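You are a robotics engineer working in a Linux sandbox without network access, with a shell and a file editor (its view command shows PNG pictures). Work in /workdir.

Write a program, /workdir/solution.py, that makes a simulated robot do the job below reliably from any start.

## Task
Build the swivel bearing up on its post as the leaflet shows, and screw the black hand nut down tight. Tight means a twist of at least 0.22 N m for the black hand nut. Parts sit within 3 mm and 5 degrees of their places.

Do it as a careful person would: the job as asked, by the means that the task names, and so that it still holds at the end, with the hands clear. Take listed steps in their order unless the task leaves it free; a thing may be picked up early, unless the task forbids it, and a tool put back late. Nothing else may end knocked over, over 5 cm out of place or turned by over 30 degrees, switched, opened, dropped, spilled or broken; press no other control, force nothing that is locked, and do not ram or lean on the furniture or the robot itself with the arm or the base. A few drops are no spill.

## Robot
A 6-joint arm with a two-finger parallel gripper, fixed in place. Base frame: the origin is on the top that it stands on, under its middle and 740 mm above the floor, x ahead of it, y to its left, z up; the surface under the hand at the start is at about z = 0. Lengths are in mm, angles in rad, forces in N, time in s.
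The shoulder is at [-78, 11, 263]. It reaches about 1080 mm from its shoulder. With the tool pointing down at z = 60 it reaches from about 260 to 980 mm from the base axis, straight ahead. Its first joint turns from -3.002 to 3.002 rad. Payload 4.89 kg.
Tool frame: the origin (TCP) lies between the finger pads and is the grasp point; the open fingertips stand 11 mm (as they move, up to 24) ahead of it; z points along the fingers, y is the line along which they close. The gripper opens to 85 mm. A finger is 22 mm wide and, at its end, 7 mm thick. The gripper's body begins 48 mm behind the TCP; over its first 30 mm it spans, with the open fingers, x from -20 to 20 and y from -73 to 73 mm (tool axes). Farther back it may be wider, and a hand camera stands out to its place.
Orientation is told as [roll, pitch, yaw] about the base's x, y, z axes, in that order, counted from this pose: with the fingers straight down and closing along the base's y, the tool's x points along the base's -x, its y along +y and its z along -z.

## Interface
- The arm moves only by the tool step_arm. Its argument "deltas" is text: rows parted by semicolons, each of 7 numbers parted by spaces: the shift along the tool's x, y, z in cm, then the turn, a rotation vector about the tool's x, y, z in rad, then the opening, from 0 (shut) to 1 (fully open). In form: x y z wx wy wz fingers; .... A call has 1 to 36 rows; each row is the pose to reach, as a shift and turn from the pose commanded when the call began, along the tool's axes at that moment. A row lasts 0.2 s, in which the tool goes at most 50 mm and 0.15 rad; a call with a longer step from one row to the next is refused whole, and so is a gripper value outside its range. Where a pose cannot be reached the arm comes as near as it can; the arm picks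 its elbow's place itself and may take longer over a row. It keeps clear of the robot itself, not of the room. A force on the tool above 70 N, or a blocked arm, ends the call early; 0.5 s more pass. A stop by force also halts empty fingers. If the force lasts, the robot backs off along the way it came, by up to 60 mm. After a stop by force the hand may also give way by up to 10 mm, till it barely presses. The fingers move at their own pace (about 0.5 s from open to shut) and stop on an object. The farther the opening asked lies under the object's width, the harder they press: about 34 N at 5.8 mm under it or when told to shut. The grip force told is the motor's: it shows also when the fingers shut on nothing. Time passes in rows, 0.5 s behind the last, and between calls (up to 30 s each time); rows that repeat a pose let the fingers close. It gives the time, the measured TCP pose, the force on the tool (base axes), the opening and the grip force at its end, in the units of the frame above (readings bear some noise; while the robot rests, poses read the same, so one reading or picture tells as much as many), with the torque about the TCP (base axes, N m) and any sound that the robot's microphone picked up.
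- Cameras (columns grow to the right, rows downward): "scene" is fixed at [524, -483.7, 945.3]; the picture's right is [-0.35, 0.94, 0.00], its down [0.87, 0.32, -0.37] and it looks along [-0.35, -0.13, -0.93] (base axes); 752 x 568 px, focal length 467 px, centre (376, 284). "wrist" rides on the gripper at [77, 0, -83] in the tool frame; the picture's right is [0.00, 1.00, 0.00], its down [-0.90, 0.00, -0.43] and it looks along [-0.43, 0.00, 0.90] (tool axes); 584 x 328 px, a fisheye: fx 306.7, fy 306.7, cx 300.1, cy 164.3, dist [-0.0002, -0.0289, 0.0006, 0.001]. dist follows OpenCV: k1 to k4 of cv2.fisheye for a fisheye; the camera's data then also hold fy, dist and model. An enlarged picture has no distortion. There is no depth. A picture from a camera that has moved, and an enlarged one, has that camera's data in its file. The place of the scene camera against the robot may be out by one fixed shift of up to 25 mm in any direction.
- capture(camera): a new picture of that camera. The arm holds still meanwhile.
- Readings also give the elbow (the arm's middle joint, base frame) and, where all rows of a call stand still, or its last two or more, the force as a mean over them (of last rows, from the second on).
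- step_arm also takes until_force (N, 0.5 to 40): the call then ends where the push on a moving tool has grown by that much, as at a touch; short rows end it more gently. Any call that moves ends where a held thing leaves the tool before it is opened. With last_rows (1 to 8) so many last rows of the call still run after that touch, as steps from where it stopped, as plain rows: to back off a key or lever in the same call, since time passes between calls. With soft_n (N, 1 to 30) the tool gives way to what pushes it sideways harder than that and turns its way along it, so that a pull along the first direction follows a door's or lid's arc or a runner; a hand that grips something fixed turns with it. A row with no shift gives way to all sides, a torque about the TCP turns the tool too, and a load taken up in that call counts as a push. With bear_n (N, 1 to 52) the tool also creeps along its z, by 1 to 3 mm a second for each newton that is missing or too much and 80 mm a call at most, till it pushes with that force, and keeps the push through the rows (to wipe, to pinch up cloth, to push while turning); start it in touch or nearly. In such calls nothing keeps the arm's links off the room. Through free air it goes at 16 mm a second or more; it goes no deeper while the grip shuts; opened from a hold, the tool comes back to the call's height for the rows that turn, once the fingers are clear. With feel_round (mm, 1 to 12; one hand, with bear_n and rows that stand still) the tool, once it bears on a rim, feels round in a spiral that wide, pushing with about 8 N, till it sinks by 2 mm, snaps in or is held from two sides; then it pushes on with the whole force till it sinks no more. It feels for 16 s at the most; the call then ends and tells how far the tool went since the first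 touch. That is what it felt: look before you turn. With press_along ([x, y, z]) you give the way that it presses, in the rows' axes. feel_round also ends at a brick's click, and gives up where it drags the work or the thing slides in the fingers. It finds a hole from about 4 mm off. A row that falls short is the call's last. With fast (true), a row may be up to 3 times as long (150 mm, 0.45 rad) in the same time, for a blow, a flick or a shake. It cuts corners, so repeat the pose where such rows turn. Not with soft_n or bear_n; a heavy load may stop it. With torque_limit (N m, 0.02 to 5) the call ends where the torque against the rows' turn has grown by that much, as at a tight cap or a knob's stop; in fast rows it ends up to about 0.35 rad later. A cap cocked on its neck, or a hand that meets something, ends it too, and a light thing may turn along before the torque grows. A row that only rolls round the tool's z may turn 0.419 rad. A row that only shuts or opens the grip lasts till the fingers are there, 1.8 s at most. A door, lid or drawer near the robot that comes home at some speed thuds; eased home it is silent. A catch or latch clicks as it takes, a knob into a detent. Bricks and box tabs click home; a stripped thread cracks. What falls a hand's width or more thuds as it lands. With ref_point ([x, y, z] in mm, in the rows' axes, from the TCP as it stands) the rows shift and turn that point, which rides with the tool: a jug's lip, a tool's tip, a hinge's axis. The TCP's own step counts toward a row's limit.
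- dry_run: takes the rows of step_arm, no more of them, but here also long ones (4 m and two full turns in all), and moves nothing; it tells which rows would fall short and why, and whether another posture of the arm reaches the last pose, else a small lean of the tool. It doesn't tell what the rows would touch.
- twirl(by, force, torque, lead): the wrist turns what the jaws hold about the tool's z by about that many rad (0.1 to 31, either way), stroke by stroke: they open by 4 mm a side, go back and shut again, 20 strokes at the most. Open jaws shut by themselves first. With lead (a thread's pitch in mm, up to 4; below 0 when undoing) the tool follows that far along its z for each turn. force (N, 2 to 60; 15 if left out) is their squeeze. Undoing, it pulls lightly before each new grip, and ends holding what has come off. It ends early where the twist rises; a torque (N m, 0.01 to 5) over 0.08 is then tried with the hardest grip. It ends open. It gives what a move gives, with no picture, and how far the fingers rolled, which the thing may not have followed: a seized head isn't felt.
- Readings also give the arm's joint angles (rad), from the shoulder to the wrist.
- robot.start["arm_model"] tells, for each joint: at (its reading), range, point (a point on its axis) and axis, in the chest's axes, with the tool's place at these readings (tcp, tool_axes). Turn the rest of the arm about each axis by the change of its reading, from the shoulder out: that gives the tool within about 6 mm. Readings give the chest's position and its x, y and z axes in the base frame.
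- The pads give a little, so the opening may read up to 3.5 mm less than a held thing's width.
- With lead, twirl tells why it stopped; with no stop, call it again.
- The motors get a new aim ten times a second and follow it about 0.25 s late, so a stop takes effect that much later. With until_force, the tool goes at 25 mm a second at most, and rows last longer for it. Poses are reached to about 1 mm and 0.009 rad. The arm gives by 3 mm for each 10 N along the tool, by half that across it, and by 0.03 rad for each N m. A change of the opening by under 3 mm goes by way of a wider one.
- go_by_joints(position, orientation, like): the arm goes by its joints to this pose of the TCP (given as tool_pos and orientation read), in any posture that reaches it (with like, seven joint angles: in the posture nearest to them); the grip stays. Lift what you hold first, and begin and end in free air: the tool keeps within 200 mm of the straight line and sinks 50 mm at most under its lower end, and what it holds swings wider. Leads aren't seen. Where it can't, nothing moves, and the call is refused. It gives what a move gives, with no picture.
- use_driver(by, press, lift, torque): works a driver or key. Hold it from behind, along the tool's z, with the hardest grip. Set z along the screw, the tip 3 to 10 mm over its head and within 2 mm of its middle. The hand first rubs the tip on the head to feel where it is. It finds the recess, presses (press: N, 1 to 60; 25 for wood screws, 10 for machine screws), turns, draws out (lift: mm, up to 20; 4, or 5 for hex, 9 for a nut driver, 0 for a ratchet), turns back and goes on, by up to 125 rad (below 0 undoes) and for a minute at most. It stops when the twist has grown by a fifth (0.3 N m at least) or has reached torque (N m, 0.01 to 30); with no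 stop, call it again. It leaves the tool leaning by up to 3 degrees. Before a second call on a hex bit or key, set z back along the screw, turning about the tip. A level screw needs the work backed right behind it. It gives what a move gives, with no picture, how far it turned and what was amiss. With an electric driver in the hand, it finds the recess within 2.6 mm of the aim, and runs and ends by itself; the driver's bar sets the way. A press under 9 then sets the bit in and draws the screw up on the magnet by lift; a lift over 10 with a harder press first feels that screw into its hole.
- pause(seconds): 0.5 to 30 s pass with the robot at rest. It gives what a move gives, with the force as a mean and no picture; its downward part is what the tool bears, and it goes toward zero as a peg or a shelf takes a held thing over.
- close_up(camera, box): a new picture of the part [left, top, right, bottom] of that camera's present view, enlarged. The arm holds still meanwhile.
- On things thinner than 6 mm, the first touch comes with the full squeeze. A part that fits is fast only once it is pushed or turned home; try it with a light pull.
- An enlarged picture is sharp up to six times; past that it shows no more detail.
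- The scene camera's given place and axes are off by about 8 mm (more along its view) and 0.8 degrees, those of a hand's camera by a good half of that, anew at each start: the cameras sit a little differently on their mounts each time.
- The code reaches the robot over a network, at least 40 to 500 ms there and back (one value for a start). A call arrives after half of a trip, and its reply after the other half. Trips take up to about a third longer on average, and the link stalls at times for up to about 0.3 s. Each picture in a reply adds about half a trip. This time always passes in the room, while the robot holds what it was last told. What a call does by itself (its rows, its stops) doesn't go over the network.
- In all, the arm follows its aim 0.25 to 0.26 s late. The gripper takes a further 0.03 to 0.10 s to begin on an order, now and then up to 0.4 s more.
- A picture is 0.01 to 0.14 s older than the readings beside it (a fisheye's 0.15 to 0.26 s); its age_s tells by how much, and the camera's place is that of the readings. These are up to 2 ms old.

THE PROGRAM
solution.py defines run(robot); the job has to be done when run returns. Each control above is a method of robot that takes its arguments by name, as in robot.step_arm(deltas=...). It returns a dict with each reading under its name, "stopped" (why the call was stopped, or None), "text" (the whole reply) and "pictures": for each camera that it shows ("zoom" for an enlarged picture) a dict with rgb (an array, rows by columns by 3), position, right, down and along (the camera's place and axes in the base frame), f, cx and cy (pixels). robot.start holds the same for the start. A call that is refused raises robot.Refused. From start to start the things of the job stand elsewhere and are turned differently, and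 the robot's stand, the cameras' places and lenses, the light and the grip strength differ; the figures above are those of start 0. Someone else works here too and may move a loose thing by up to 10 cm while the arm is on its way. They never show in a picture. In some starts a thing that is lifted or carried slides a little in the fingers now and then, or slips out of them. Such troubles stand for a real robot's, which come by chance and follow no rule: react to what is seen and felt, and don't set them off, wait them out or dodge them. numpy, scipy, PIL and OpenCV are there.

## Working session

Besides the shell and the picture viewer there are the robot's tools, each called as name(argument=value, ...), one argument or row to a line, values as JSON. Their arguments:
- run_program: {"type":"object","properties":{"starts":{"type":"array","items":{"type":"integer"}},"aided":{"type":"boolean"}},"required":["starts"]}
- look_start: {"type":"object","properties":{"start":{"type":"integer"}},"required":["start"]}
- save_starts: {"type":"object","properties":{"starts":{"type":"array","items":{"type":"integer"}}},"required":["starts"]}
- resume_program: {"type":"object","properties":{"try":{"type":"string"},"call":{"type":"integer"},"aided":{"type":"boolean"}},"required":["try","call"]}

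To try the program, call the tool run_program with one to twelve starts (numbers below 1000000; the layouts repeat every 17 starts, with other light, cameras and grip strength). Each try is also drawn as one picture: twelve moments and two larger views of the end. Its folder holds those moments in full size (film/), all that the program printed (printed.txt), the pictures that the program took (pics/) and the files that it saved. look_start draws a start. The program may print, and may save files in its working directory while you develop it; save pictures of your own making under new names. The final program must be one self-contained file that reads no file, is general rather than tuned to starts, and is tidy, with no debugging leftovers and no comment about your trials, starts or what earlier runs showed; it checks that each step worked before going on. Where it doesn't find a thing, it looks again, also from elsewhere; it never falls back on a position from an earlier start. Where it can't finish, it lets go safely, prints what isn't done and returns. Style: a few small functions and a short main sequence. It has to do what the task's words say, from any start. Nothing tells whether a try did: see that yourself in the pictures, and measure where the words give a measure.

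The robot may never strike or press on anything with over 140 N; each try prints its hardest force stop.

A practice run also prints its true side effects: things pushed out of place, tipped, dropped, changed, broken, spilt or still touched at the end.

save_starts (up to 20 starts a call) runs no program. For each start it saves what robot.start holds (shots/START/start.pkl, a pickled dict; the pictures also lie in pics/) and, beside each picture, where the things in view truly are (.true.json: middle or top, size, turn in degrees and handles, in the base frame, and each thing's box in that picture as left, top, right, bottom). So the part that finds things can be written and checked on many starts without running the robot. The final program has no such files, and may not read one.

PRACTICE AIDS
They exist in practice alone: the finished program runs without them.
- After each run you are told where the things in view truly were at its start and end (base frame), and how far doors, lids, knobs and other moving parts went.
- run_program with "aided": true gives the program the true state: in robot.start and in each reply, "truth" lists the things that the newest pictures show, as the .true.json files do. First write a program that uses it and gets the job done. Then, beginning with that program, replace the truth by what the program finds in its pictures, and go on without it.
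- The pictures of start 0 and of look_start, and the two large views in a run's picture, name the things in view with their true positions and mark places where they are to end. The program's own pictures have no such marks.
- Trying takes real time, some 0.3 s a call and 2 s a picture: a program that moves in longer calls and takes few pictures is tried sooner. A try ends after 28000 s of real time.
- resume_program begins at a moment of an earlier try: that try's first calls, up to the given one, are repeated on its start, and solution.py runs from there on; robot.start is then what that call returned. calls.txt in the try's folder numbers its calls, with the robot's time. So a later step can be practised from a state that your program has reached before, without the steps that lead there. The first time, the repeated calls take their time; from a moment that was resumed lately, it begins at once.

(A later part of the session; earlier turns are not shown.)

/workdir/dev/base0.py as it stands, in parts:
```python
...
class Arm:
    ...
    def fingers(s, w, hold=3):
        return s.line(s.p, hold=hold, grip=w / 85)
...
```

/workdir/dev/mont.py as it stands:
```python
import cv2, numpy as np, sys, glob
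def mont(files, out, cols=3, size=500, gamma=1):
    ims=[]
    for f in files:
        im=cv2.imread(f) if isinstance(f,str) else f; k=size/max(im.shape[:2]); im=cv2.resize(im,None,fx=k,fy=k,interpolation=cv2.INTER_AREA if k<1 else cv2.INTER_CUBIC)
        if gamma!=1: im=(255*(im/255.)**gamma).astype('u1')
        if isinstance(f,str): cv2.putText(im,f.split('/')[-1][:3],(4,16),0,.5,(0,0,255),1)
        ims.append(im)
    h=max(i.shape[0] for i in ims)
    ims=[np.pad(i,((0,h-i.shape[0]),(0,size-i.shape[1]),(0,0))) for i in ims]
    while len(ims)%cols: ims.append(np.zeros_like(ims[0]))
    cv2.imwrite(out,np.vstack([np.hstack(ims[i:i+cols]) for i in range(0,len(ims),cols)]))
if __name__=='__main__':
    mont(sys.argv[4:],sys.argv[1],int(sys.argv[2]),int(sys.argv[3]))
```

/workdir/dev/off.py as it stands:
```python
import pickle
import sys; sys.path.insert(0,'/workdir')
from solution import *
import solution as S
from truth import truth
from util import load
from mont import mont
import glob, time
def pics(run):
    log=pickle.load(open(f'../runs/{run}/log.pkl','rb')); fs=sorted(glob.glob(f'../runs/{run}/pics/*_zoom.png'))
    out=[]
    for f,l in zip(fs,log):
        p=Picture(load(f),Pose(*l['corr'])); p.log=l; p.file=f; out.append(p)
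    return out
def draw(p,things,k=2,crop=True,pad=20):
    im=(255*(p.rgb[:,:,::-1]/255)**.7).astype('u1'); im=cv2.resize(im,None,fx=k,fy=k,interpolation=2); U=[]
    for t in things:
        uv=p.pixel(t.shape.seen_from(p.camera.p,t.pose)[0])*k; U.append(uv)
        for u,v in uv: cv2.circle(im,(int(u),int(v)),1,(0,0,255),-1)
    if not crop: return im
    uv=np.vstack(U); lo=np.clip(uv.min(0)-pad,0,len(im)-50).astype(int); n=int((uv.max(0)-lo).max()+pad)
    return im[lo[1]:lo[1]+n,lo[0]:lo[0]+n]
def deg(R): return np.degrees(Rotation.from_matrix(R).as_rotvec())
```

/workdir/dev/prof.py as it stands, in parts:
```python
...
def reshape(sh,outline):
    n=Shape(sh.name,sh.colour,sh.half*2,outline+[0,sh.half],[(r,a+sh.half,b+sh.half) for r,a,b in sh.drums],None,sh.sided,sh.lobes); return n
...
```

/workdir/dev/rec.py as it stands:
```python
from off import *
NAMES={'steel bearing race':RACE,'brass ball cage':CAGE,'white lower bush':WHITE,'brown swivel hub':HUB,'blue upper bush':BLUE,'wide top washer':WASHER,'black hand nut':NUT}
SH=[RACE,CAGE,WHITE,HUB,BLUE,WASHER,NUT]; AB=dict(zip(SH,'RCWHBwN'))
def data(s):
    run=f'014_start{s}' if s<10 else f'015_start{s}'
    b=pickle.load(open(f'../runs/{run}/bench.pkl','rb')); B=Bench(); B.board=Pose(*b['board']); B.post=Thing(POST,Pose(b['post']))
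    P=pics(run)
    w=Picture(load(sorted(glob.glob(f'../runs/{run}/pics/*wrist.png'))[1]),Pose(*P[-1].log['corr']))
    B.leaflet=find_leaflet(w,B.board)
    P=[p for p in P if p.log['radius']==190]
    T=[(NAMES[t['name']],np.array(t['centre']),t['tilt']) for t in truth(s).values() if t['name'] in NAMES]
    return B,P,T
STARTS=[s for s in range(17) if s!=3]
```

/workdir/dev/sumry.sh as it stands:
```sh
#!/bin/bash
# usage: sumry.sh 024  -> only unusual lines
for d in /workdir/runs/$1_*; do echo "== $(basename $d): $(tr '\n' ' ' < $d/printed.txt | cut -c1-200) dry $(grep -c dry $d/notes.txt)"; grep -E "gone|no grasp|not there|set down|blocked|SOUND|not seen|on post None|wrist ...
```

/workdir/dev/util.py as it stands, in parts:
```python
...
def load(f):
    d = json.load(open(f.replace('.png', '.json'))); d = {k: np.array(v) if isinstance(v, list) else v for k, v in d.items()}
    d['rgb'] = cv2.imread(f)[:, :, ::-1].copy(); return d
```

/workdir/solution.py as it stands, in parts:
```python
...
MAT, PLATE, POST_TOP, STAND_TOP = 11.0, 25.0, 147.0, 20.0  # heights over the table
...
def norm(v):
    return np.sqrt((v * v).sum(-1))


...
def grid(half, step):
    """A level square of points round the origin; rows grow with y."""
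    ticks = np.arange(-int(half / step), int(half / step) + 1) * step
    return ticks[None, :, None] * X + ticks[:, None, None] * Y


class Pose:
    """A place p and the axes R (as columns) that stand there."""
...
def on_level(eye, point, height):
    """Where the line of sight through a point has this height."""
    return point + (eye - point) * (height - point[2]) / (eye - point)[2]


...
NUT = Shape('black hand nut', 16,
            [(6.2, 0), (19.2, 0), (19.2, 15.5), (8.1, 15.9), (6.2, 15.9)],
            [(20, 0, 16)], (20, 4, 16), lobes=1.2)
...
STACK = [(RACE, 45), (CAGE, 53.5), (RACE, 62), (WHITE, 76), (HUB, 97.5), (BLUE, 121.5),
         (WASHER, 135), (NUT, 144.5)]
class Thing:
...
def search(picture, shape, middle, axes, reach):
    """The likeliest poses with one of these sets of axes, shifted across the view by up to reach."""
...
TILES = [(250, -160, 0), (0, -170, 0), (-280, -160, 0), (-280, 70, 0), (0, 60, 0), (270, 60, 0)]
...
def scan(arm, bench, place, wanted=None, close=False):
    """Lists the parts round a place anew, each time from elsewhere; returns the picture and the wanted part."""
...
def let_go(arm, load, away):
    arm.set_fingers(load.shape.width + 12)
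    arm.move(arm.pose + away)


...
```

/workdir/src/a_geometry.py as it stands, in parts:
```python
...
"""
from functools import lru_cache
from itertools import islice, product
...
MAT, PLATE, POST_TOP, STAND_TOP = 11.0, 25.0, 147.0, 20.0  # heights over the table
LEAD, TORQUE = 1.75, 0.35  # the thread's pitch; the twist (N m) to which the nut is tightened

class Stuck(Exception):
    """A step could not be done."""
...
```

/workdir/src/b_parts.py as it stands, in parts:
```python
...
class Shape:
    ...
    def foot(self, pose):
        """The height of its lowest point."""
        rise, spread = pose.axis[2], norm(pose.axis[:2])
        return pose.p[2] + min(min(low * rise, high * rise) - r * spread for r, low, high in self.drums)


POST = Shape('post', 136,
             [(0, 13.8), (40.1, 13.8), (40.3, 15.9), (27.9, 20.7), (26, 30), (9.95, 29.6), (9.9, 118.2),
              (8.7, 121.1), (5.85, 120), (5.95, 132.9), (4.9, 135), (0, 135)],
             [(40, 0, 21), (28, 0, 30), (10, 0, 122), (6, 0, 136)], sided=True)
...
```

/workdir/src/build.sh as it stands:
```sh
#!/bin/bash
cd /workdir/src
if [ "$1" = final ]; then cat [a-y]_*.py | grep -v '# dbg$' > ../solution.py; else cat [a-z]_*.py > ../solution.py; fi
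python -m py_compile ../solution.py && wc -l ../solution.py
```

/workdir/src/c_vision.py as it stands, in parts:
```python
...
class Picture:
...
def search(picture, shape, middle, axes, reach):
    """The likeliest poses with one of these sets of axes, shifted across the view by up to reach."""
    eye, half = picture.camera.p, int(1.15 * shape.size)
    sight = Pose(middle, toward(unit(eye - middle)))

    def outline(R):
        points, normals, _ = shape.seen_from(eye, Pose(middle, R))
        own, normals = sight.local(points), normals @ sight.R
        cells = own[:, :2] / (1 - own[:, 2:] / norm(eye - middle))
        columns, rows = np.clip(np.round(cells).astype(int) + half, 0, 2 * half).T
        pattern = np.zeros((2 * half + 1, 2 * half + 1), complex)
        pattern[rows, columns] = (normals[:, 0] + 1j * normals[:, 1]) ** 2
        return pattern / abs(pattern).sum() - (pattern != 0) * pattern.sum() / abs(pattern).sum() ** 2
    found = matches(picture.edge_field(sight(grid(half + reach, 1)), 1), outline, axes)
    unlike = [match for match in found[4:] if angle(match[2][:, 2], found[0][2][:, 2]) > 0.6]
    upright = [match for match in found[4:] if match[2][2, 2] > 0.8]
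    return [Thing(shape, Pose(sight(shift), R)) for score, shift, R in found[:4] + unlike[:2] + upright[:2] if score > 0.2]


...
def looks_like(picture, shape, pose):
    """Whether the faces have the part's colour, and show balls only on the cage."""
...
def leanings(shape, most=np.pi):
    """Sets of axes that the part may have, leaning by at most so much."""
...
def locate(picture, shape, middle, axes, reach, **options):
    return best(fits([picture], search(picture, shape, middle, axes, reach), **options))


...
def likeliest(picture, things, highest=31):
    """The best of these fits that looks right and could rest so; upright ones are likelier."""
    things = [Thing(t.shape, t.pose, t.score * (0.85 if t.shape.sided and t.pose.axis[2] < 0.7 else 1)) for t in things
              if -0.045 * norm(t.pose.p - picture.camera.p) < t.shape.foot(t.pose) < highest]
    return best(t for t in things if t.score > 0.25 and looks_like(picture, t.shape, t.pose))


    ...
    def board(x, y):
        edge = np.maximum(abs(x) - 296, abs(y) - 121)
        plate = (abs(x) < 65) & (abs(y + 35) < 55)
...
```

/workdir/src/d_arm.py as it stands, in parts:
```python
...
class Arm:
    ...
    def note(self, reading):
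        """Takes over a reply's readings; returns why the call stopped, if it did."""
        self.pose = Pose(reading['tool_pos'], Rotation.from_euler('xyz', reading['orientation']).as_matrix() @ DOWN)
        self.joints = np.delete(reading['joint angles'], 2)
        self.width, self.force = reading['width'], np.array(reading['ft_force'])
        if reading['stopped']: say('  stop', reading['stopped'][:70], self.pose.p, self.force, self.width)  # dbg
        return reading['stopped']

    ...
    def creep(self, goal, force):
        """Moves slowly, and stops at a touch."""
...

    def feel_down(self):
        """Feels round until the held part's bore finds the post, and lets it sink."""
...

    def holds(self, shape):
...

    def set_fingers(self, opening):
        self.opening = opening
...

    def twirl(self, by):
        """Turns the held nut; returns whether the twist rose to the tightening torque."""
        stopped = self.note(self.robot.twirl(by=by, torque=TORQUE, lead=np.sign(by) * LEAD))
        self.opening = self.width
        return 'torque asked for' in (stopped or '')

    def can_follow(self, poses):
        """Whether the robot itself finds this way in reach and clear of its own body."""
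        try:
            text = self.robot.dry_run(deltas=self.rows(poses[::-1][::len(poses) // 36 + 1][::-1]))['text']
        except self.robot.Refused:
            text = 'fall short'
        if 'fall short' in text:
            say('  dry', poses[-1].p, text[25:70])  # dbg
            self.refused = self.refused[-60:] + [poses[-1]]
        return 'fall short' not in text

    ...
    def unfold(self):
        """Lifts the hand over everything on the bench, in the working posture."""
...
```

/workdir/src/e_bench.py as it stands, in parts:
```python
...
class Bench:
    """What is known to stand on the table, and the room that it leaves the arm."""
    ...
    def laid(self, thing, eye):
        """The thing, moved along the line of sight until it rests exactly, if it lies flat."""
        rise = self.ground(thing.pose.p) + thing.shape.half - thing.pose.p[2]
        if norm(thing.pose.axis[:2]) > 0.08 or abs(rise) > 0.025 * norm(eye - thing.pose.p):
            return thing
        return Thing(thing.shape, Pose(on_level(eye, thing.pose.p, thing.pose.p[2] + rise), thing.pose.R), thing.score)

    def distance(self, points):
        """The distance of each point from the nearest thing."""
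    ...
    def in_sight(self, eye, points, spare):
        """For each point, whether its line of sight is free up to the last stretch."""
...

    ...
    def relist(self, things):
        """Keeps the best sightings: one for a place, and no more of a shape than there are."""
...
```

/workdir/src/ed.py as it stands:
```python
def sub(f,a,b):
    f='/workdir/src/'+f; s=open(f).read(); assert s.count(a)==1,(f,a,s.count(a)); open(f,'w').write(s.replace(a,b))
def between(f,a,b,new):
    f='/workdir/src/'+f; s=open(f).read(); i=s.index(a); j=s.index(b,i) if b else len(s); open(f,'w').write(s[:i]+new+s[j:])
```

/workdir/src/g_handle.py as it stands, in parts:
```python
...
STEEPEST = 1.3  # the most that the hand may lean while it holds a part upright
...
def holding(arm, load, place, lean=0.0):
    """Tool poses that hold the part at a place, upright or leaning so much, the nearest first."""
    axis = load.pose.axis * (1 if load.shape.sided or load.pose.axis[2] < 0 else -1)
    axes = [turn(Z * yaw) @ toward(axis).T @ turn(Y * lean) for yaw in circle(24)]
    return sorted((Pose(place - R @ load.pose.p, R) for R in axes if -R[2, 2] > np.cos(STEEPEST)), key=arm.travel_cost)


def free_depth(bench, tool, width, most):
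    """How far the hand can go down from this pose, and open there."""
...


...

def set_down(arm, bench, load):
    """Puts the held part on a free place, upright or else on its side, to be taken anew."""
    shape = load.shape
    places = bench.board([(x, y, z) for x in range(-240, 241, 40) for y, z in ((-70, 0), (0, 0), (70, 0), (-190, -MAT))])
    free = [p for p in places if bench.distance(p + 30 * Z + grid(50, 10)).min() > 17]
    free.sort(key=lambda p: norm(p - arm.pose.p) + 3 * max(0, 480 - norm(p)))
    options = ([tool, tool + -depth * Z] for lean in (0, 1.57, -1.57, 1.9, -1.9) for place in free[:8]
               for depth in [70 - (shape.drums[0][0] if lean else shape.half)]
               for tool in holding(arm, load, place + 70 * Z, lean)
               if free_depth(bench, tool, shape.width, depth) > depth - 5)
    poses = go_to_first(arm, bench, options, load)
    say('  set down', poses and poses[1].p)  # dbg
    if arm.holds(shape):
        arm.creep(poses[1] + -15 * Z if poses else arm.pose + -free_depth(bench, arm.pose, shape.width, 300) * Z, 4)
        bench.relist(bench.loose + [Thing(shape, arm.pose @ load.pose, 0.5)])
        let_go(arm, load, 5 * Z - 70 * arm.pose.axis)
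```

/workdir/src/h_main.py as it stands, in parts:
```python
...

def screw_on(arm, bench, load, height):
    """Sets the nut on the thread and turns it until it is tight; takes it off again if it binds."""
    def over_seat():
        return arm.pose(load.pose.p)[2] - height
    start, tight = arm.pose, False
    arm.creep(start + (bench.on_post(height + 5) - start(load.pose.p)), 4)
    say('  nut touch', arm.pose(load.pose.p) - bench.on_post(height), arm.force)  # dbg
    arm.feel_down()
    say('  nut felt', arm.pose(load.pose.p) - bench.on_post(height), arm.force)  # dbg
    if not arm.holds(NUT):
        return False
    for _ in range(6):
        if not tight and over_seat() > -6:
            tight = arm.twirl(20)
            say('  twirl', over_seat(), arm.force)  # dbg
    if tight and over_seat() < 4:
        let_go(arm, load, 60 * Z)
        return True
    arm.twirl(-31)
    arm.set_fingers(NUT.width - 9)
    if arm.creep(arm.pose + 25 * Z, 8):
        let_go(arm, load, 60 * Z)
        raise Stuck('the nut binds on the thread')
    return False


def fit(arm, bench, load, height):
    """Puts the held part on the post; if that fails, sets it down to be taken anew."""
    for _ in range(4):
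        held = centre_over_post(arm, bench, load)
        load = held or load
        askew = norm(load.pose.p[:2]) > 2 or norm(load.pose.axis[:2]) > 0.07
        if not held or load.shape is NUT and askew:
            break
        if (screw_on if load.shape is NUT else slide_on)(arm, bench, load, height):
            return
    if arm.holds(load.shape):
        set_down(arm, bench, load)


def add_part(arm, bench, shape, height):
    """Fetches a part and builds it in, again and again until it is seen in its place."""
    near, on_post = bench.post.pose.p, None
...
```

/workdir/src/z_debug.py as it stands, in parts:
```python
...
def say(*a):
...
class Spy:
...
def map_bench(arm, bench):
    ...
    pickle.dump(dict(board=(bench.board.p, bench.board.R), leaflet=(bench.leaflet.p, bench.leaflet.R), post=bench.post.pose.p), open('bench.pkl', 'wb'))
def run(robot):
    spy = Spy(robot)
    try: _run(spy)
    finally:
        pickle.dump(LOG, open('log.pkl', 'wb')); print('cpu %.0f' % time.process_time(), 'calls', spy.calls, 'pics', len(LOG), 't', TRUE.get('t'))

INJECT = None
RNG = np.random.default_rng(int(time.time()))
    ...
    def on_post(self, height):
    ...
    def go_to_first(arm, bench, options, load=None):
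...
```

```bash
cd /workdir/src && python - <<'E'
from ed import *
sub('a_geometry.py',"LEAD, TORQUE = 1.75, 0.35  # the thread's pitch; the twist (N m) to which the nut is tightened",
"LEAD = 1.75  # the thread's pitch\nTORQUE, TIGHT = 0.6, 0.45  # N m: peak twists asked for and accepted; the steady twist is about half")
sub('a_geometry.py',"from functools import","import re\nfrom functools import")
between('d_arm.py',"    def twirl(","    def can_follow(",'''    def twirl(self, by):
        """Turns the held nut; returns the twist at which it stopped, or 0 if it still runs."""
        stopped = self.note(self.robot.twirl(by=by, torque=TORQUE, lead=np.sign(by) * LEAD)) or ''
        self.opening = self.width
        slipped = re.search(r'about ([\\d.]+) N m', stopped)
        return TORQUE if 'torque asked for' in stopped else float(slipped[1]) if slipped else 0.0

''')
between('h_main.py',"def screw_on","def fit(",'''def screw_on(arm, bench, load, height):
    """Sets the nut on the thread and turns it until it is tight; takes it off again if it binds."""
    def over_seat():
        return arm.pose(load.pose.p)[2] - height
    arm.creep(arm.pose + (bench.on_post(height + 5) - arm.pose(load.pose.p)), 4)
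    if not arm.holds(NUT):
        return False
    arm.feel_down()
    say('  nut felt', arm.pose(load.pose.p) - bench.on_post(height), arm.force)  # dbg
    for _ in range(6):
        twist = arm.twirl(20)
        say('  twirl', twist, over_seat(), arm.force)  # dbg
        if twist >= TIGHT or over_seat() < -4:
            break
    if twist >= TIGHT and over_seat() < 4:
        print(f'The nut stopped at a twist of {twist:.2f} N m.')
        let_go(arm, load, 60 * Z)
        return True
    take_off(arm, load)
    return False


def take_off(arm, load):
    """Undoes the nut and lifts it from the post."""
    for _ in range(3):
        arm.twirl(-20)
        arm.set_fingers(NUT.width - 9)
        say('  undo', arm.pose.p, arm.width)  # dbg
        if not (arm.creep(arm.pose + 25 * Z, 8) and arm.holds(NUT)):
            return
    let_go(arm, load, 60 * Z)
    raise Stuck('the nut binds on the thread')


''')
s=open('z_debug.py').read()
s=s.replace("INJECT = None","INJECT = 'undo'")
s+='''
if INJECT == 'undo':
    _tw = Arm.twirl
    def _twirl(self, by):
        if not TRUE.get('once'): TRUE['once'] = 1; _tw(self, 10); return 0.6
        return _tw(self, by)
    Arm.twirl = _twirl
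'''
open('z_debug.py','w').write(s)
E
./build.sh final; awk 'length>118 {print FILENAME": "FNR": "length}' ../solution.py; python -m pyflakes ../solution.py; ./build.sh
```

```text
1167 ../solution.py
../solution.py: 294: 123
../solution.py: 416: 119
../solution.py: 664: 119
../solution.py: 1018: 119
../solution.py: 1036: 121
1267 ../solution.py
python3.13: No module named pyflakes
```

run_program(
  starts=[57,58],
  aided=true,
)

```text
start 57: the program ran to its end; ended at 871 s after 237 calls; force stops 0; side effects: none; picture: runs/033_start57/film.png
truly, at the start (base frame, mm): steel bearing race middle [416.0, -396.0, 15.0], turned -66.0 degrees; brass ball cage middle [184.0, -220.0, 16.0], turned -129.0 degrees; steel bearing race middle [599.0, -162.0, 12.0], turned 153.0 degrees; white lower bush middle [191.0, -146.0, 10.0], turned 173.0 degrees; brown swivel hub middle [731.0, -229.0, 21.0], turned -90.0 degrees; blue upper bush middle [294.0, -370.0, 23.0], turned -89.0 degrees; wide top washer middle [590.0, -345.0, 22.0], turned 0.0 degrees; black hand nut middle [185.0, -357.0, 19.0], turned 87.0 degrees; swivel leaflet middle [347.0, -561.0, 133.0], turned 179.0 degrees; swivel post middle [370.0, -260.0, 79.0], turned 180.0 degrees; swivel job board middle [370.0, -295.0, 13.0], turned 180.0 degrees
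truly, at the end (base frame, mm): steel bearing race middle [370.0, -259.0, 45.0], turned -58.0 degrees; brass ball cage middle [370.0, -259.0, 53.0], turned -97.0 degrees; steel bearing race middle [370.0, -260.0, 62.0], turned 108.0 degrees; white lower bush middle [370.0, -260.0, 76.0], turned -169.0 degrees; brown swivel hub middle [370.0, -260.0, 98.0], turned -90.0 degrees; blue upper bush middle [370.0, -260.0, 122.0], turned -74.0 degrees; wide top washer middle [370.0, -260.0, 135.0], turned -17.0 degrees; black hand nut middle [370.0, -260.0, 145.0], turned -175.0 degrees; swivel post middle [370.0, -260.0, 79.0], turned -180.0 degrees; swivel job board middle [370.0, -295.0, 13.0], turned 180.0 degrees; swivel leaflet middle [347.0, -561.0, 133.0], turned 179.0 degrees
The nut stopped at a twist of 0.60 N m.
The bearing is built and the nut is tight.
cpu 325 calls 237 pics 44 t 870.7

start 58: the program ran to its end; ended at 983 s after 265 calls; force stops 0; side effects: none; picture: runs/033_start58/film.png
truly, at the start (base frame, mm): steel bearing race middle [415.0, 16.0, 4.0], turned 46.0 degrees; brass ball cage middle [245.0, -18.0, 15.0], turned 173.0 degrees; steel bearing race middle [481.0, -244.0, 15.0], turned -160.0 degrees; white lower bush middle [264.0, -204.0, 21.0], turned -119.0 degrees; brown swivel hub middle [647.0, -110.0, 39.0], turned 155.0 degrees; blue upper bush middle [157.0, -239.0, 23.0], turned -145.0 degrees; wide top washer middle [640.0, -195.0, 22.0], turned 0.0 degrees; black hand nut middle [375.0, -209.0, 19.0], turned -165.0 degrees; swivel leaflet middle [489.0, -399.0, 133.0], turned -178.0 degrees; swivel post middle [420.0, -110.0, 79.0], turned -180.0 degrees; swivel job board middle [420.0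, -145.0, 13.0], turned -180.0 degrees
truly, at the end (base frame, mm): steel bearing race middle [420.0, -110.0, 45.0], turned 30.0 degrees; brass ball cage middle [420.0, -110.0, 53.0], turned 95.0 degrees; steel bearing race middle [420.0, -110.0, 62.0], turned -158.0 degrees; white lower bush middle [420.0, -110.0, 76.0], turned -88.0 degrees; brown swivel hub middle [420.0, -110.0, 98.0], turned 128.0 degrees; blue upper bush middle [420.0, -110.0, 122.0], turned -82.0 degrees; wide top washer middle [420.0, -110.0, 135.0], turned -9.0 degrees; black hand nut middle [420.0, -110.0, 145.0], turned -14.0 degrees; swivel post middle [420.0, -110.0, 79.0], turned 180.0 degrees; swivel job board middle [420.0, -145.0, 13.0], turned 180.0 degrees; swivel leaflet middle [489.0, -399.0, 133.0], turned -178.0 degrees
The nut stopped at a twist of 0.60 N m.
The bearing is built and the nut is tight.
cpu 405 calls 265 pics 51 t 982.4
```

```bash
cd /workdir/runs; for r in 57 58; do grep -E "felt|twirl|undo|rolled|set down" 033_start$r/notes.txt | cut -c1-120; done; ../dev/sumry.sh 033 100; grep -E "^(3[4-9]|4[0-3]) " 033_start58/notes.txt | grep -v -E "dry|as much" | cut -c1-130
```

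```text
42   nut felt [0.8 0.0 8.3] [-0.50 -0.10 0.60]
42    rolled 10.00 4 None [0.00 -0.01 0.01]
42   twirl 0.60 6.61 [1.00 0.80 -0.20]
42    rolled -11.35 4 it has come off its thread and is still held [-0.02 -0.02 0.00]
42   undo [370.0 -259.7 179.7] 38.50
43   nut felt [-0.4 0.2 8.2] [0.80 0.20 0.00]
43    rolled 20.00 7 None [-0.04 0.04 0.00]
43   twirl 0.00 3.16 [0.60 -0.30 -0.10]
43    rolled 12.20 6 None [0.00 0.02 0.01]
43   twirl 0.00 -0.02 [-0.10 -0.60 0.20]
43    rolled 0.02 2 the twist at the wrist rose to the torque asked for [-0.02 0.01 -0.01]
43   twirl 0.60 0.17 [0.00 0.10 -0.40]
49   nut felt [0.4 0.0 8.2] [-0.30 0.00 0.80]
49    rolled 10.00 5 None [0.02 0.01 0.00]
49   twirl 0.60 5.13 [0.20 0.60 0.60]
49    rolled -12.39 5 it has come off its thread and is still held [0.02 0.00 0.01]
49   undo [420.0 -108.4 177.4] 40.00
50   nut felt [0.2 -0.1 8.9] [-0.40 0.50 0.70]
50    rolled 20.00 7 None [-0.03 0.02 -0.02]
50   twirl 0.00 2.05 [0.00 0.00 -0.10]
50    rolled 11.40 6 the twist at the wrist rose to the torque asked for [0.02 0.02 0.04]
50   twirl 0.60 0.31 [-0.50 -0.50 -0.70]
== 033_start57: The nut stopped at a twist of 0.60 N m. The bearing is built and the nut is tight. cpu 325 calls 237 pics 44 t 870.7  dry 0
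42   stop stopped in row 5: it sank and bears again, or is held from two sides;  [370.9 -259.7 172.2
42   stop it has come off its thread and is still held [370.0 -259.7 179.8] [-0.10 0.00 -0.40] 38.50
43   stop stopped in row 5: it sank and bears again, or is held from two sides;  [369.9 -259.3 174.2
== 033_start58: The nut stopped at a twist of 0.60 N m. The bearing is built and the nut is tight. cpu 405 calls 265 pics 51 t 982.4  dry 0
30   stop stopped in row 8: the held thing left the tool; the commanded pose is  [465.7 -120.8 212.3
31   on post None
32   on post None
33   on post None
49   stop stopped in row 5: it sank and bears again, or is held from two sides;  [419.9 -109.7 171.6
49   stop it has come off its thread and is still held [420.0 -108.4 177.4] [0.30 -0.60 -0.20] 40.00
50   stop stopped in row 5: it sank and bears again, or is held from two sides;  [420.2 -110.3 171.9
35 brown hub 0.65 [604.1 -119.7 39.0] lean 0 err [0.08 -0.74 0.00] true lean 0
36   near 0.65 [604.0 -119.3 39.0] lean 1 err [0.04 -0.30 0.00] true lean 0 vs 0.71 [0.5 0.4 1.8] 0.2
36   grip 43.60 [-0.54 -0.60 -0.42] tilt 0.00 pitch 0.01 [0.10 0.80 1.00]
37   hand 0.69 [421.0 -113.5 196.0] lean 0 err [1.0 -0.5 1.0] true lean 0 vs 1.00 [-0.38 0.34 -0.82] 0.7
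37   slid [1.1 0.5 1.2] [1.1 0.3 1.2]
38   on post 0.64 [0.82 -0.01 -0.84] 1.18
39 blue upper bush 0.69 [156.6 -240.2 23.0] lean 0 err [-0.4 -1.2 0.0] true lean 0
40   near 0.74 [156.5 -240.3 23.0] lean 0 err [-0.5 -1.3 0.0] true lean 0 vs 0.81 [-0.13 0.21 -0.31] 0.1
40   grip 41.40 [0.24 -0.03 -0.04] tilt 0.20 pitch 0.20 [0.30 0.50 0.50]
41   hand 0.71 [421.2 -111.1 180.8] lean 0 err [-0.8 -1.1 -0.2] true lean 0 vs 1.00 [1.4 1.0 -0.3] 0.4
41   slid [0.4 -0.7 3.7] [0.43 -0.72 -0.29]
42   on post 0.77 [0.67 -0.39 0.05] 0.32
43 washer 0.76 [639.7 -196.0 21.5] lean 2 err [-0.26 -0.99 -0.50] true lean 0
```

```bash
cd /workdir/src && python - <<'E'
from ed import *
sub('z_debug.py',"INJECT = 'undo'","INJECT = None")
sub('d_arm.py',"""        self.width, self.force = reading['width'], np.array(reading['ft_force'])
""","""        self.width = reading['width']
        self.force = np.array(reading['ft_force'])  # dbg
""")
sub('c_vision.py',"""    return [Thing(shape, Pose(sight(shift), R)) for score, shift, R in found[:4] + unlike[:2] + upright[:2] if score > 0.2]
""","""    chosen = found[:4] + unlike[:2] + upright[:2]
    return [Thing(shape, Pose(sight(shift), R)) for score, shift, R in chosen if score > 0.2]
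""")
sub('c_vision.py',"""    things = [Thing(t.shape, t.pose, t.score * (0.85 if t.shape.sided and t.pose.axis[2] < 0.7 else 1)) for t in things
              if -0.045""","""    things = [Thing(t.shape, t.pose, t.score * (0.85 if t.shape.sided and t.pose.axis[2] < 0.7 else 1))
              for t in things if -0.045""")
sub('e_bench.py',"""        return Thing(thing.shape, Pose(on_level(eye, thing.pose.p, thing.pose.p[2] + rise), thing.pose.R), thing.score)
""","""        middle = on_level(eye, thing.pose.p, thing.pose.p[2] + rise)
        return Thing(thing.shape, Pose(middle, thing.pose.R), thing.score)
""")
sub('g_handle.py',"""    return sorted((Pose(place - R @ load.pose.p, R) for R in axes if -R[2, 2] > np.cos(STEEPEST)), key=arm.travel_cost)
""","""    poses = [Pose(place - R @ load.pose.p, R) for R in axes if -R[2, 2] > np.cos(STEEPEST)]
    return sorted(poses, key=arm.travel_cost)
""")
between('g_handle.py',"def set_down","ZZZ","") if 0 else None
s=open('g_handle.py').read()
s=s[:s.index('def set_down')]+'''def set_down(arm, bench, load):
    """Puts the held part on a free place, upright or else on its side, to be taken anew."""
    shape = load.shape
    places = bench.board([(x, y, z) for x in range(-240, 241, 40)
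                          for y, z in ((-70, 0), (0, 0), (70, 0), (-190, -MAT))])
    free = [p for p in places if bench.distance(p + 30 * Z + grid(50, 10)).min() > 17]
    free.sort(key=lambda p: norm(p - arm.pose.p) + 3 * max(0, 480 - norm(p)))

    def options():
        for lean, place in product((0, 1.57, -1.57, 1.9, -1.9), free[:8]):
            depth = 70 - (shape.drums[0][0] if lean else shape.half)
            for tool in holding(arm, load, place + 70 * Z, lean):
                if free_depth(bench, tool, shape.width, depth) > depth - 5:
                    yield [tool, tool + -depth * Z]
    poses = go_to_first(arm, bench, options(), load)
    say('  set down', poses and poses[1].p)  # dbg
    if arm.holds(shape):
        depth = arm.pose.p[2] - poses[1].p[2] + 15 if poses else free_depth(bench, arm.pose, shape.width, 300)
        arm.creep(arm.pose + -depth * Z, 4)
        bench.relist(bench.loose + [Thing(shape, arm.pose @ load.pose, 0.5)])
        let_go(arm, load, 5 * Z - 70 * arm.pose.axis)


'''
open('g_handle.py','w').write(s)
sub('h_main.py',"""    if arm.holds(load.shape):
        set_down(arm, bench, load)
""","""    if arm.holds(load.shape):
        print(f'Setting the {load.shape.name} down for a better grip.')
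        set_down(arm, bench, load)
    else:
        print(f'The {load.shape.name} slipped from the fingers.')
""")
sub('h_main.py',"""            fit(arm, bench, load, height)
        near""","""            fit(arm, bench, load, height)
        elif sighting:
            print(f'The {shape.name} was not gripped; looking again.')
        near""")
between('h_main.py',"def run(robot)","ZZZ","") if 0 else None
s=open('h_main.py').read()
s=s[:s.index('def run(robot)')]+'''def withdraw(arm):
    """Lowers whatever is still held until it rests, lets go and draws the hand back."""
    if arm.opening < arm.width - 3:
        arm.creep(arm.pose + -arm.pose.p[2] * Z, 4)
        arm.set_fingers(min(arm.width + 15, 85))
    arm.creep(arm.pose + -70 * arm.pose.axis, 10)


def run(robot):
    arm, bench = Arm(robot), Bench()
    try:
        arm.unfold()
        map_bench(arm, bench)
        for place in bench.board(TILES):
            scan(arm, bench, place)
        for shape, height in STACK:
            add_part(arm, bench, shape, height)
        print('The bearing is built and the nut is tight.')
    except (Stuck, robot.Refused) as trouble:
        withdraw(arm)
        print(f'Stopped: {trouble}. Not done:', ', '.join(shape.name for shape, _ in STACK[len(bench.built):]))


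'''
open('h_main.py','w').write(s)
sub('build.sh',"grep -v '# dbg$' >","grep -v '# dbg$' | sed -e :a -e '/^\\n*$/{$d;N;ba' -e '}' >")
E
./build.sh final; cd ..; python - <<'E'
import ast,re,collections
s=open('solution.py').read(); t=ast.parse(s)
words=collections.Counter(re.findall(r'[A-Za-z_]\w*',s))
print('once:',[n.name for n in ast.walk(t) if isinstance(n,(ast.FunctionDef,ast.ClassDef)) and words[n.name]<2],[n.id for n in ast.walk(t) if isinstance(n,ast.Name) and words[n.id]<2 and isinstance(n.ctx,ast.Store)])
for f in ast.walk(t):
    if isinstance(f,ast.FunctionDef):
        st={n.id for n in ast.walk(f) if isinstance(n,ast.Name) and isinstance(n.ctx,ast.Store)}|{a.arg for a in f.args.args}; ld={n.id for n in ast.walk(f) if isinstance(n,ast.Name) and isinstance(n.ctx,ast.Load)}
        if st-ld-{'_'}: print(f.name,st-ld)
print([i for i,l in enumerate(s.split('\n')) if len(l)>119], 'say' in words, 'tell' in words, repr(s[-60:]))
E
```

```text
1183 ../solution.py
once: ['__call__', '__matmul__', '__add__'] []
cream {'g'}
[] False False '.join(shape.name for shape, _ in STACK[len(bench.built):]))\n'
```

run_program(
  starts=[1003,1013,1016,1017,1018,1019,1004,1007],
  aided=false,
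)

```text
start 1003: the program ran to its end; ended at 981 s after 224 calls; force stops 0; side effects: none; picture: runs/034_start1003/film.png
truly, at the start (base frame, mm): steel bearing race middle [95.0, -598.0, 15.0], turned 144.0 degrees; brass ball cage middle [285.0, -576.0, 16.0], turned 73.0 degrees; steel bearing race middle [389.0, -608.0, 11.0], turned 161.0 degrees; white lower bush middle [-136.0, -436.0, 21.0], turned 5.0 degrees; brown swivel hub middle [186.0, -857.0, 22.0], turned 135.0 degrees; blue upper bush middle [-70.0, -480.0, 23.0], turned -63.0 degrees; wide top washer middle [244.0, -732.0, 22.0], turned -45.0 degrees; black hand nut middle [35.0, -562.0, 19.0], turned 118.0 degrees; swivel leaflet middle [-132.0, -677.0, 133.0], turned 129.0 degrees; swivel job board middle [124.0, -541.0, 13.0], turned 135.0 degrees; swivel post middle [149.0, -516.0, 79.0], turned 135.0 degrees
truly, at the end (base frame, mm): steel bearing race middle [149.0, -516.0, 45.0], turned 148.0 degrees; brass ball cage middle [149.0, -516.0, 54.0], turned 58.0 degrees; steel bearing race middle [149.0, -516.0, 62.0], turned 135.0 degrees; white lower bush middle [148.0, -516.0, 76.0], turned 70.0 degrees; brown swivel hub middle [148.0, -516.0, 98.0], turned -94.0 degrees; blue upper bush middle [-5.0, -514.0, 23.0], turned -77.0 degrees; wide top washer middle [148.0, -517.0, 135.0], turned -52.0 degrees; black hand nut middle [149.0, -516.0, 144.0], turned 14.0 degrees; swivel post middle [149.0, -516.0, 79.0], turned 134.0 degrees; swivel job board middle [124.0, -541.0, 13.0], turned 135.0 degrees; swivel leaflet middle [-132.0, -677.0, 133.0], turned 129.0 degrees
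The blue upper bush slipped from the fingers.
The nut stopped at a twist of 0.60 N m.
The bearing is built and the nut is tight.

start 1013: the program ran to its end; ended at 743 s after 239 calls; force stops 0; side effects: none; picture: runs/034_start1013/film.png
truly, at the start (base frame, mm): steel bearing race middle [688.0, -61.0, 4.0], turned -170.0 degrees; brass ball cage middle [271.0, -11.0, 5.0], turned 24.0 degrees; steel bearing race middle [717.0, -356.0, 15.0], turned 139.0 degrees; white lower bush middle [390.0, -311.0, 21.0], turned -70.0 degrees; brown swivel hub middle [572.0, -266.0, 39.0], turned -89.0 degrees; blue upper bush middle [220.0, -369.0, 23.0], turned 173.0 degrees; wide top washer middle [640.0, -295.0, 22.0], turned 0.0 degrees; black hand nut middle [299.0, -275.0, 19.0], turned 158.0 degrees; swivel post middle [420.0, -210.0, 79.0], turned -180.0 degrees; swivel job board middle [420.0, -245.0, 13.0], turned -180.0 degrees; swivel leaflet middle [355.0, -528.0, 133.0], turned 179.0 degrees
truly, at the end (base frame, mm): steel bearing race middle [420.0, -210.0, 62.0], turned 165.0 degrees; brass ball cage middle [420.0, -210.0, 53.0], turned 26.0 degrees; steel bearing race middle [420.0, -210.0, 45.0], turned 133.0 degrees; white lower bush middle [420.0, -210.0, 76.0], turned -58.0 degrees; brown swivel hub middle [420.0, -210.0, 98.0], turned -96.0 degrees; blue upper bush middle [420.0, -210.0, 122.0], turned -155.0 degrees; wide top washer middle [420.0, -210.0, 135.0], turned -11.0 degrees; black hand nut middle [420.0, -210.0, 145.0], turned 162.0 degrees; swivel post middle [420.0, -210.0, 79.0], turned 180.0 degrees; swivel job board middle [420.0, -245.0, 13.0], turned 180.0 degrees; swivel leaflet middle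 [355.0, -528.0, 133.0], turned 179.0 degrees
The white lower bush was not gripped; looking again.
The nut stopped at a twist of 0.60 N m.
The bearing is built and the nut is tight.

start 1016: the program ran to its end; ended at 791 s after 253 calls; force stops 0; side effects: none; picture: runs/034_start1016/film.png
truly, at the start (base frame, mm): steel bearing race middle [741.0, -64.0, 13.0], turned -29.0 degrees; brass ball cage middle [332.0, -323.0, 15.0], turned 178.0 degrees; steel bearing race middle [577.0, 6.0, 4.0], turned 137.0 degrees; white lower bush middle [332.0, -63.0, 19.0], turned 52.0 degrees; brown swivel hub middle [491.0, -36.0, 28.0], turned 156.0 degrees; blue upper bush middle [212.0, -313.0, 23.0], turned 131.0 degrees; wide top washer middle [690.0, -245.0, 22.0], turned 0.0 degrees; black hand nut middle [466.0, -275.0, 19.0], turned -166.0 degrees; swivel post middle [470.0, -160.0, 79.0], turned 180.0 degrees; swivel job board middle [470.0, -195.0, 13.0], turned 180.0 degrees; swivel leaflet middle [492.0, -477.0, 133.0], turned -178.0 degrees
truly, at the end (base frame, mm): steel bearing race middle [470.0, -160.0, 62.0], turned -58.0 degrees; brass ball cage middle [470.0, -160.0, 53.0], turned -155.0 degrees; steel bearing race middle [470.0, -160.0, 45.0], turned 99.0 degrees; brown swivel hub middle [470.0, -159.0, 98.0], turned 142.0 degrees; blue upper bush middle [470.0, -160.0, 122.0], turned 174.0 degrees; wide top washer middle [470.0, -161.0, 135.0], turned 0.0 degrees; black hand nut middle [470.0, -160.0, 145.0], turned -161.0 degrees; swivel post middle [470.0, -160.0, 79.0], turned 180.0 degrees; swivel job board middle [470.0, -195.0, 13.0], turned 180.0 degrees; swivel leaflet middle [492.0, -477.0, 133.0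], turned -178.0 degrees
The nut stopped at a twist of 0.60 N m.
The bearing is built and the nut is tight.

start 1017: the program ran to its end; ended at 816 s after 227 calls; force stops 0; side effects: none; picture: runs/034_start1017/film.png
truly, at the start (base frame, mm): steel bearing race middle [744.0, -174.0, 15.0], turned -64.0 degrees; brass ball cage middle [307.0, -309.0, 16.0], turned 168.0 degrees; steel bearing race middle [695.0, -269.0, 15.0], turned 64.0 degrees; white lower bush middle [286.0, -161.0, 18.0], turned -16.0 degrees; brown swivel hub middle [422.0, -372.0, 39.0], turned 46.0 degrees; blue upper bush middle [639.0, -414.0, 23.0], turned -87.0 degrees; wide top washer middle [690.0, -345.0, 22.0], turned 0.0 degrees; black hand nut middle [218.0, -389.0, 19.0], turned -117.0 degrees; swivel leaflet middle [444.0, -560.0, 133.0], turned 178.0 degrees; swivel post middle [470.0, -260.0, 79.0], turned -180.0 degrees; swivel job board middle [470.0, -295.0, 13.0], turned -180.0 degrees
truly, at the end (base frame, mm): steel bearing race middle [470.0, -260.0, 62.0], turned -81.0 degrees; brass ball cage middle [470.0, -260.0, 53.0], turned -159.0 degrees; steel bearing race middle [469.0, -260.0, 45.0], turned 41.0 degrees; white lower bush middle [470.0, -260.0, 76.0], turned -131.0 degrees; brown swivel hub middle [469.0, -261.0, 98.0], turned 51.0 degrees; blue upper bush middle [469.0, -260.0, 122.0], turned -86.0 degrees; wide top washer middle [470.0, -260.0, 135.0], turned -7.0 degrees; black hand nut middle [470.0, -260.0, 145.0], turned -114.0 degrees; swivel post middle [470.0, -260.0, 79.0], turned -180.0 degrees; swivel job board middle [470.0, -295.0, 13.0], turned -180.0 degrees; swivel leaflet middle [444.0, -560.0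, 133.0], turned 178.0 degrees
The nut stopped at a twist of 0.60 N m.
The bearing is built and the nut is tight.

start 1018: the program ran to its end; ended at 861 s after 252 calls; force stops 0; side effects: none; picture: runs/034_start1018/film.png
truly, at the start (base frame, mm): steel bearing race middle [756.0, -279.0, 15.0], turned -154.0 degrees; brass ball cage middle [168.0, -304.0, 15.0], turned -84.0 degrees; steel bearing race middle [685.0, -60.0, 12.0], turned 170.0 degrees; white lower bush middle [432.0, -49.0, 10.0], turned 47.0 degrees; brown swivel hub middle [758.0, -197.0, 39.0], turned -54.0 degrees; blue upper bush middle [505.0, -265.0, 23.0], turned 155.0 degrees; wide top washer middle [690.0, -245.0, 22.0], turned 0.0 degrees; black hand nut middle [333.0, -316.0, 19.0], turned 2.0 degrees
truly, at the end (base frame, mm): steel bearing race middle [470.0, -160.0, 45.0], turned -157.0 degrees; brass ball cage middle [470.0, -160.0, 53.0], turned 1.0 degrees; steel bearing race middle [470.0, -160.0, 62.0], turned 132.0 degrees; white lower bush middle [470.0, -160.0, 76.0], turned 39.0 degrees; brown swivel hub middle [471.0, -160.0, 98.0], turned -67.0 degrees; blue upper bush middle [470.0, -160.0, 122.0], turned 163.0 degrees; wide top washer middle [471.0, -160.0, 135.0], turned -1.0 degrees; black hand nut middle [470.0, -160.0, 145.0], turned 31.0 degrees; swivel post middle [470.0, -160.0, 79.0], turned -180.0 degrees; swivel job board middle [470.0, -195.0, 13.0], turned 180.0 degrees; swivel leaflet middle [602.0, -475.0, 133.0], turned 178.0 degrees
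Setting the black hand nut down for a better grip.
The nut stopped at a twist of 0.60 N m.
The bearing is built and the nut is tight.

start 1019: the program ran to its end; ended at 882 s after 248 calls; force stops 0; side effects: none; picture: runs/034_start1019/film.png
truly, at the start (base frame, mm): steel bearing race middle [704.0, -268.0, 15.0], turned -137.0 degrees; brass ball cage middle [432.0, -93.0, 5.0], turned -97.0 degrees; steel bearing race middle [515.0, -370.0, 15.0], turned 83.0 degrees; white lower bush middle [423.0, -407.0, 21.0], turned -1.0 degrees; brown swivel hub middle [820.0, -468.0, 22.0], turned -177.0 degrees; blue upper bush middle [321.0, -361.0, 23.0], turned -111.0 degrees; wide top washer middle [690.0, -345.0, 22.0], turned 0.0 degrees; black hand nut middle [273.0, -295.0, 19.0], turned 106.0 degrees; swivel post middle [470.0, -260.0, 79.0], turned -180.0 degrees
truly, at the end (base frame, mm): steel bearing race middle [470.0, -261.0, 62.0], turned -149.0 degrees; brass ball cage middle [470.0, -260.0, 53.0], turned -110.0 degrees; steel bearing race middle [470.0, -260.0, 45.0], turned 87.0 degrees; white lower bush middle [470.0, -260.0, 76.0], turned 16.0 degrees; brown swivel hub middle [470.0, -260.0, 98.0], turned -127.0 degrees; blue upper bush middle [470.0, -260.0, 122.0], turned -97.0 degrees; wide top washer middle [471.0, -260.0, 135.0], turned -15.0 degrees; black hand nut middle [470.0, -260.0, 145.0], turned 130.0 degrees; swivel post middle [470.0, -260.0, 79.0], turned -180.0 degrees; swivel job board middle [470.0, -295.0, 13.0], turned 180.0 degrees; swivel leaflet middle [458.0, -565.0, 133.0], turned 175.0 degrees
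The steel race slipped from the fingers.
The brown hub was not gripped; looking again.
The nut stopped at a twist of 0.60 N m.
The bearing is built and the nut is tight.

start 1004: the program ran to its end; ended at 718 s after 228 calls; force stops 0; side effects: none; picture: runs/034_start1004/film.png
truly, at the start (base frame, mm): steel bearing race middle [779.0, -195.0, 12.0], turned 68.0 degrees; brass ball cage middle [362.0, -385.0, 16.0], turned -4.0 degrees; steel bearing race middle [443.0, -380.0, 15.0], turned -119.0 degrees; white lower bush middle [334.0, -316.0, 21.0], turned -115.0 degrees; brown swivel hub middle [584.0, -205.0, 39.0], turned 19.0 degrees; blue upper bush middle [620.0, -349.0, 23.0], turned -142.0 degrees; wide top washer middle [690.0, -345.0, 22.0], turned 0.0 degrees; black hand nut middle [256.0, -406.0, 19.0], turned -120.0 degrees; swivel post middle [470.0, -260.0, 79.0], turned -180.0 degrees; swivel job board middle [470.0, -295.0, 13.0], turned -180.0 degrees; swivel leaflet middle [552.0, -550.0, 133.0], turned -180.0 degrees
truly, at the end (base frame, mm): steel bearing race middle [470.0, -259.0, 45.0], turned 30.0 degrees; brass ball cage middle [470.0, -260.0, 53.0], turned 23.0 degrees; steel bearing race middle [470.0, -260.0, 62.0], turned -100.0 degrees; white lower bush middle [470.0, -260.0, 76.0], turned -97.0 degrees; brown swivel hub middle [470.0, -260.0, 98.0], turned 10.0 degrees; blue upper bush middle [470.0, -260.0, 122.0], turned -151.0 degrees; wide top washer middle [470.0, -260.0, 135.0], turned -13.0 degrees; black hand nut middle [470.0, -260.0, 145.0], turned -96.0 degrees; swivel post middle [470.0, -260.0, 79.0], turned -180.0 degrees; swivel job board middle [470.0, -295.0, 13.0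], turned 180.0 degrees; swivel leaflet middle [552.0, -550.0, 133.0], turned -180.0 degrees
The nut stopped at a twist of 0.60 N m.
The bearing is built and the nut is tight.

start 1007: the program ran to its end; ended at 751 s after 227 calls; force stops 0; side effects: none; picture: runs/034_start1007/film.png
truly, at the start (base frame, mm): steel bearing race middle [681.0, -57.0, 11.0], turned -167.0 degrees; brass ball cage middle [209.0, -291.0, 16.0], turned -87.0 degrees; steel bearing race middle [773.0, -132.0, 14.0], turned 138.0 degrees; white lower bush middle [390.0, -53.0, 16.0], turned 136.0 degrees; brown swivel hub middle [820.0, -290.0, 21.0], turned 90.0 degrees; blue upper bush middle [529.0, -285.0, 23.0], turned 99.0 degrees; wide top washer middle [690.0, -245.0, 22.0], turned 0.0 degrees; black hand nut middle [275.0, -202.0, 19.0], turned -10.0 degrees; swivel post middle [470.0, -160.0, 79.0], turned 180.0 degrees; swivel job board middle [470.0, -195.0, 13.0], turned 180.0 degrees
truly, at the end (base frame, mm): steel bearing race middle [470.0, -160.0, 62.0], turned 165.0 degrees; brass ball cage middle [470.0, -160.0, 53.0], turned -41.0 degrees; steel bearing race middle [470.0, -160.0, 45.0], turned 105.0 degrees; white lower bush middle [470.0, -160.0, 76.0], turned 113.0 degrees; brown swivel hub middle [470.0, -160.0, 98.0], turned -31.0 degrees; blue upper bush middle [470.0, -160.0, 122.0], turned 113.0 degrees; wide top washer middle [470.0, -160.0, 135.0], turned -7.0 degrees; black hand nut middle [470.0, -160.0, 145.0], turned -2.0 degrees; swivel post middle [470.0, -160.0, 79.0], turned -180.0 degrees; swivel job board middle [470.0, -195.0, 13.0], turned 180.0 degrees; swivel leaflet middle [516.0, -472.0, 133.0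], turned -178.0 degrees
The nut stopped at a twist of 0.60 N m.
The bearing is built and the nut is tight.
```

```bash
cd /workdir/src; ./build.sh >/dev/null; cd ../dev; cat > phantom.py <<'E'
from rec import *
import sys
def onpost(p,B,shape,height):
    un=lambda pts:B.in_sight(p.camera.p,pts,2)
    middle=B.on_post((height+POST_TOP)/2)
    seen=[locate(p,shape,B.on_post(z),leanings(shape,0.25),10,keep=un) for z in np.arange(height,min(height+15,POST_TOP+shape.half+12),14)]
    out=[]
    for t in filter(None,seen):
        ok=looks_like(p,shape,t.pose)
        ray=t.pose.p-p.camera.p; k=(middle-t.pose.p)[:2]@ray[:2]/(ray[:2]@ray[:2]); t.pose+=ray*np.clip(k,-.05,.05)
        if norm((t.pose.p-middle)[:2])<7: out.append((t.score,t.pose.p[2]-height,shape.foot(t.pose)-height+shape.half,k*100,norm((t.pose.p-middle)[:2]),ok))
    return max(out) if out else None
R=[]
for run in sys.argv[2:]:
    run=run.split('/')[-1]
    b=pickle.load(open(f'../runs/{run}/bench.pkl','rb')); B=Bench(); B.board=Pose(*b['board']); B.leaflet=Pose(*b['leaflet']); B.post=Thing(POST,Pose(b['post']))
    for p in pics(run):
        if p.log['radius']!=85: continue
        k=int(np.argmin([abs((h+POST_TOP)/2-p.log['point'][2]) for s,h in STACK]))
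        there=any(norm(np.array(t['centre'])-B.on_post(STACK[k][1]))<4 and NAMES.get(t['name']) is STACK[k][0] for t in p.log['truth'])
        near=any(norm((np.array(t['centre'])-B.on_post(0))[:2])<9 and t['centre'][2]>STACK[k][1]+4 and t['name'] in NAMES for t in p.log['truth'])
        if near: continue
        for j in ([k,k+1] if there and k<7 else [k]):
            B.built=[Thing(s,Pose(B.on_post(h))) for s,h in STACK[:j]]
            R.append((j,there and j==k,onpost(p,B,*STACK[j]),p.file))
    for p in pics(run)[:5]:
        B.built=[]; R.append((0,False,onpost(p,B,*STACK[0]),p.file))
pickle.dump(R,open(sys.argv[1],'wb'))
E
(python phantom.py /tmp/a.pkl ../runs/024_* ../runs/026_* ../runs/033_* &  python phantom.py /tmp/b.pkl ../runs/027_* ../runs/028_* ; wait); python - <<'E'
import pickle,numpy as np
R=pickle.load(open('/tmp/a.pkl','rb'))+pickle.load(open('/tmp/b.pkl','rb'))
for j in range(8):
    for there in (True,False):
        r=[x for x in R if x[0]==j and x[1]==there]; v=np.array([x[2] for x in r if x[2]],float).reshape(-1,6)
        if not there: v=v[v[:,0]>0.4]
        print('RCRWHBwN'[j],'true ' if there else 'false',len(r),len(v),*(['score %.2f..%.2f dz %.1f..%.1f foot %.1f..%.1f k %.1f..%.1f off %.1f looks %d'%(v[:,0].min(),v[:,0].max(),v[:,1].min(),v[:,1].max(),v[:,2].min(),v[:,2].max(),v[:,3].min(),v[:,3].max(),v[:,4].max(),v[:,5].sum())] if len(v) else []))
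E
ls ../runs/034_start1003/pics | grep zoom.png | tail -14 | tr '\n' ' '
```

```text
Still running in the background as job /tmp/bash_jobs.1000/93ba20e0febb (pid 6580).
```

```bash
top -bn1 | head -12; ls -la /tmp/a.pkl /tmp/b.pkl; cat /tmp/bash_jobs.1000/93ba20e0febb/stderr | tail -5
```

```text
top - 01:27:08 up  7:54,  0 users,  load average: 1.05, 1.38, 1.67
Tasks: 77 total, 2 running, 75 sleep, 0 d-sleep, 0 stopped, 0 zombie
%Cpu(s): 51.2 us,  0.0 sy,  0.0 ni, 48.8 id,  0.0 wa,  0.0 hi,  0.0 si,  0.0 st 
MiB Mem :   3987.2 total,   3137.7 free,    742.0 used,    332.5 buff/cache     
MiB Swap:      0.0 total,      0.0 free,      0.0 used.   3245.2 avail Mem 

  PID USER      PR  NI    VIRT    RES    SHR S  %CPU  %MEM     TIME+ COMMAND
 6588 agent     20   0  850416 465500  49000 R  97.5  11.4  19:28.10 python3.13
 6130 root      20   0       0      0      0 I   4.9   0.0   0:31.90 kdamond.0
    1 root      10 -10   62748  11868   9276 S   0.0   0.3   0:55.81 process_a+
    2 root      20   0       0      0      0 S   0.0   0.0   0:00.01 kthreadd
    3 root      20   0       0      0      0 S   0.0   0.0   0:00.00 pool_work+
-rw-r--r-- 1 agent agent 20741 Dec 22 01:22 /tmp/b.pklls: cannot access '/tmp/a.pkl': No such file or directory
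```

```bash
cd /workdir/dev; python - <<'E'
import glob
from mont import mont
f=sorted(glob.glob('../runs/034_start1003/pics/*_zoom.png')); print(len(f))
mont(f[-12:-6],'/tmp/m.png',3,330)
E
```

```text
43
```

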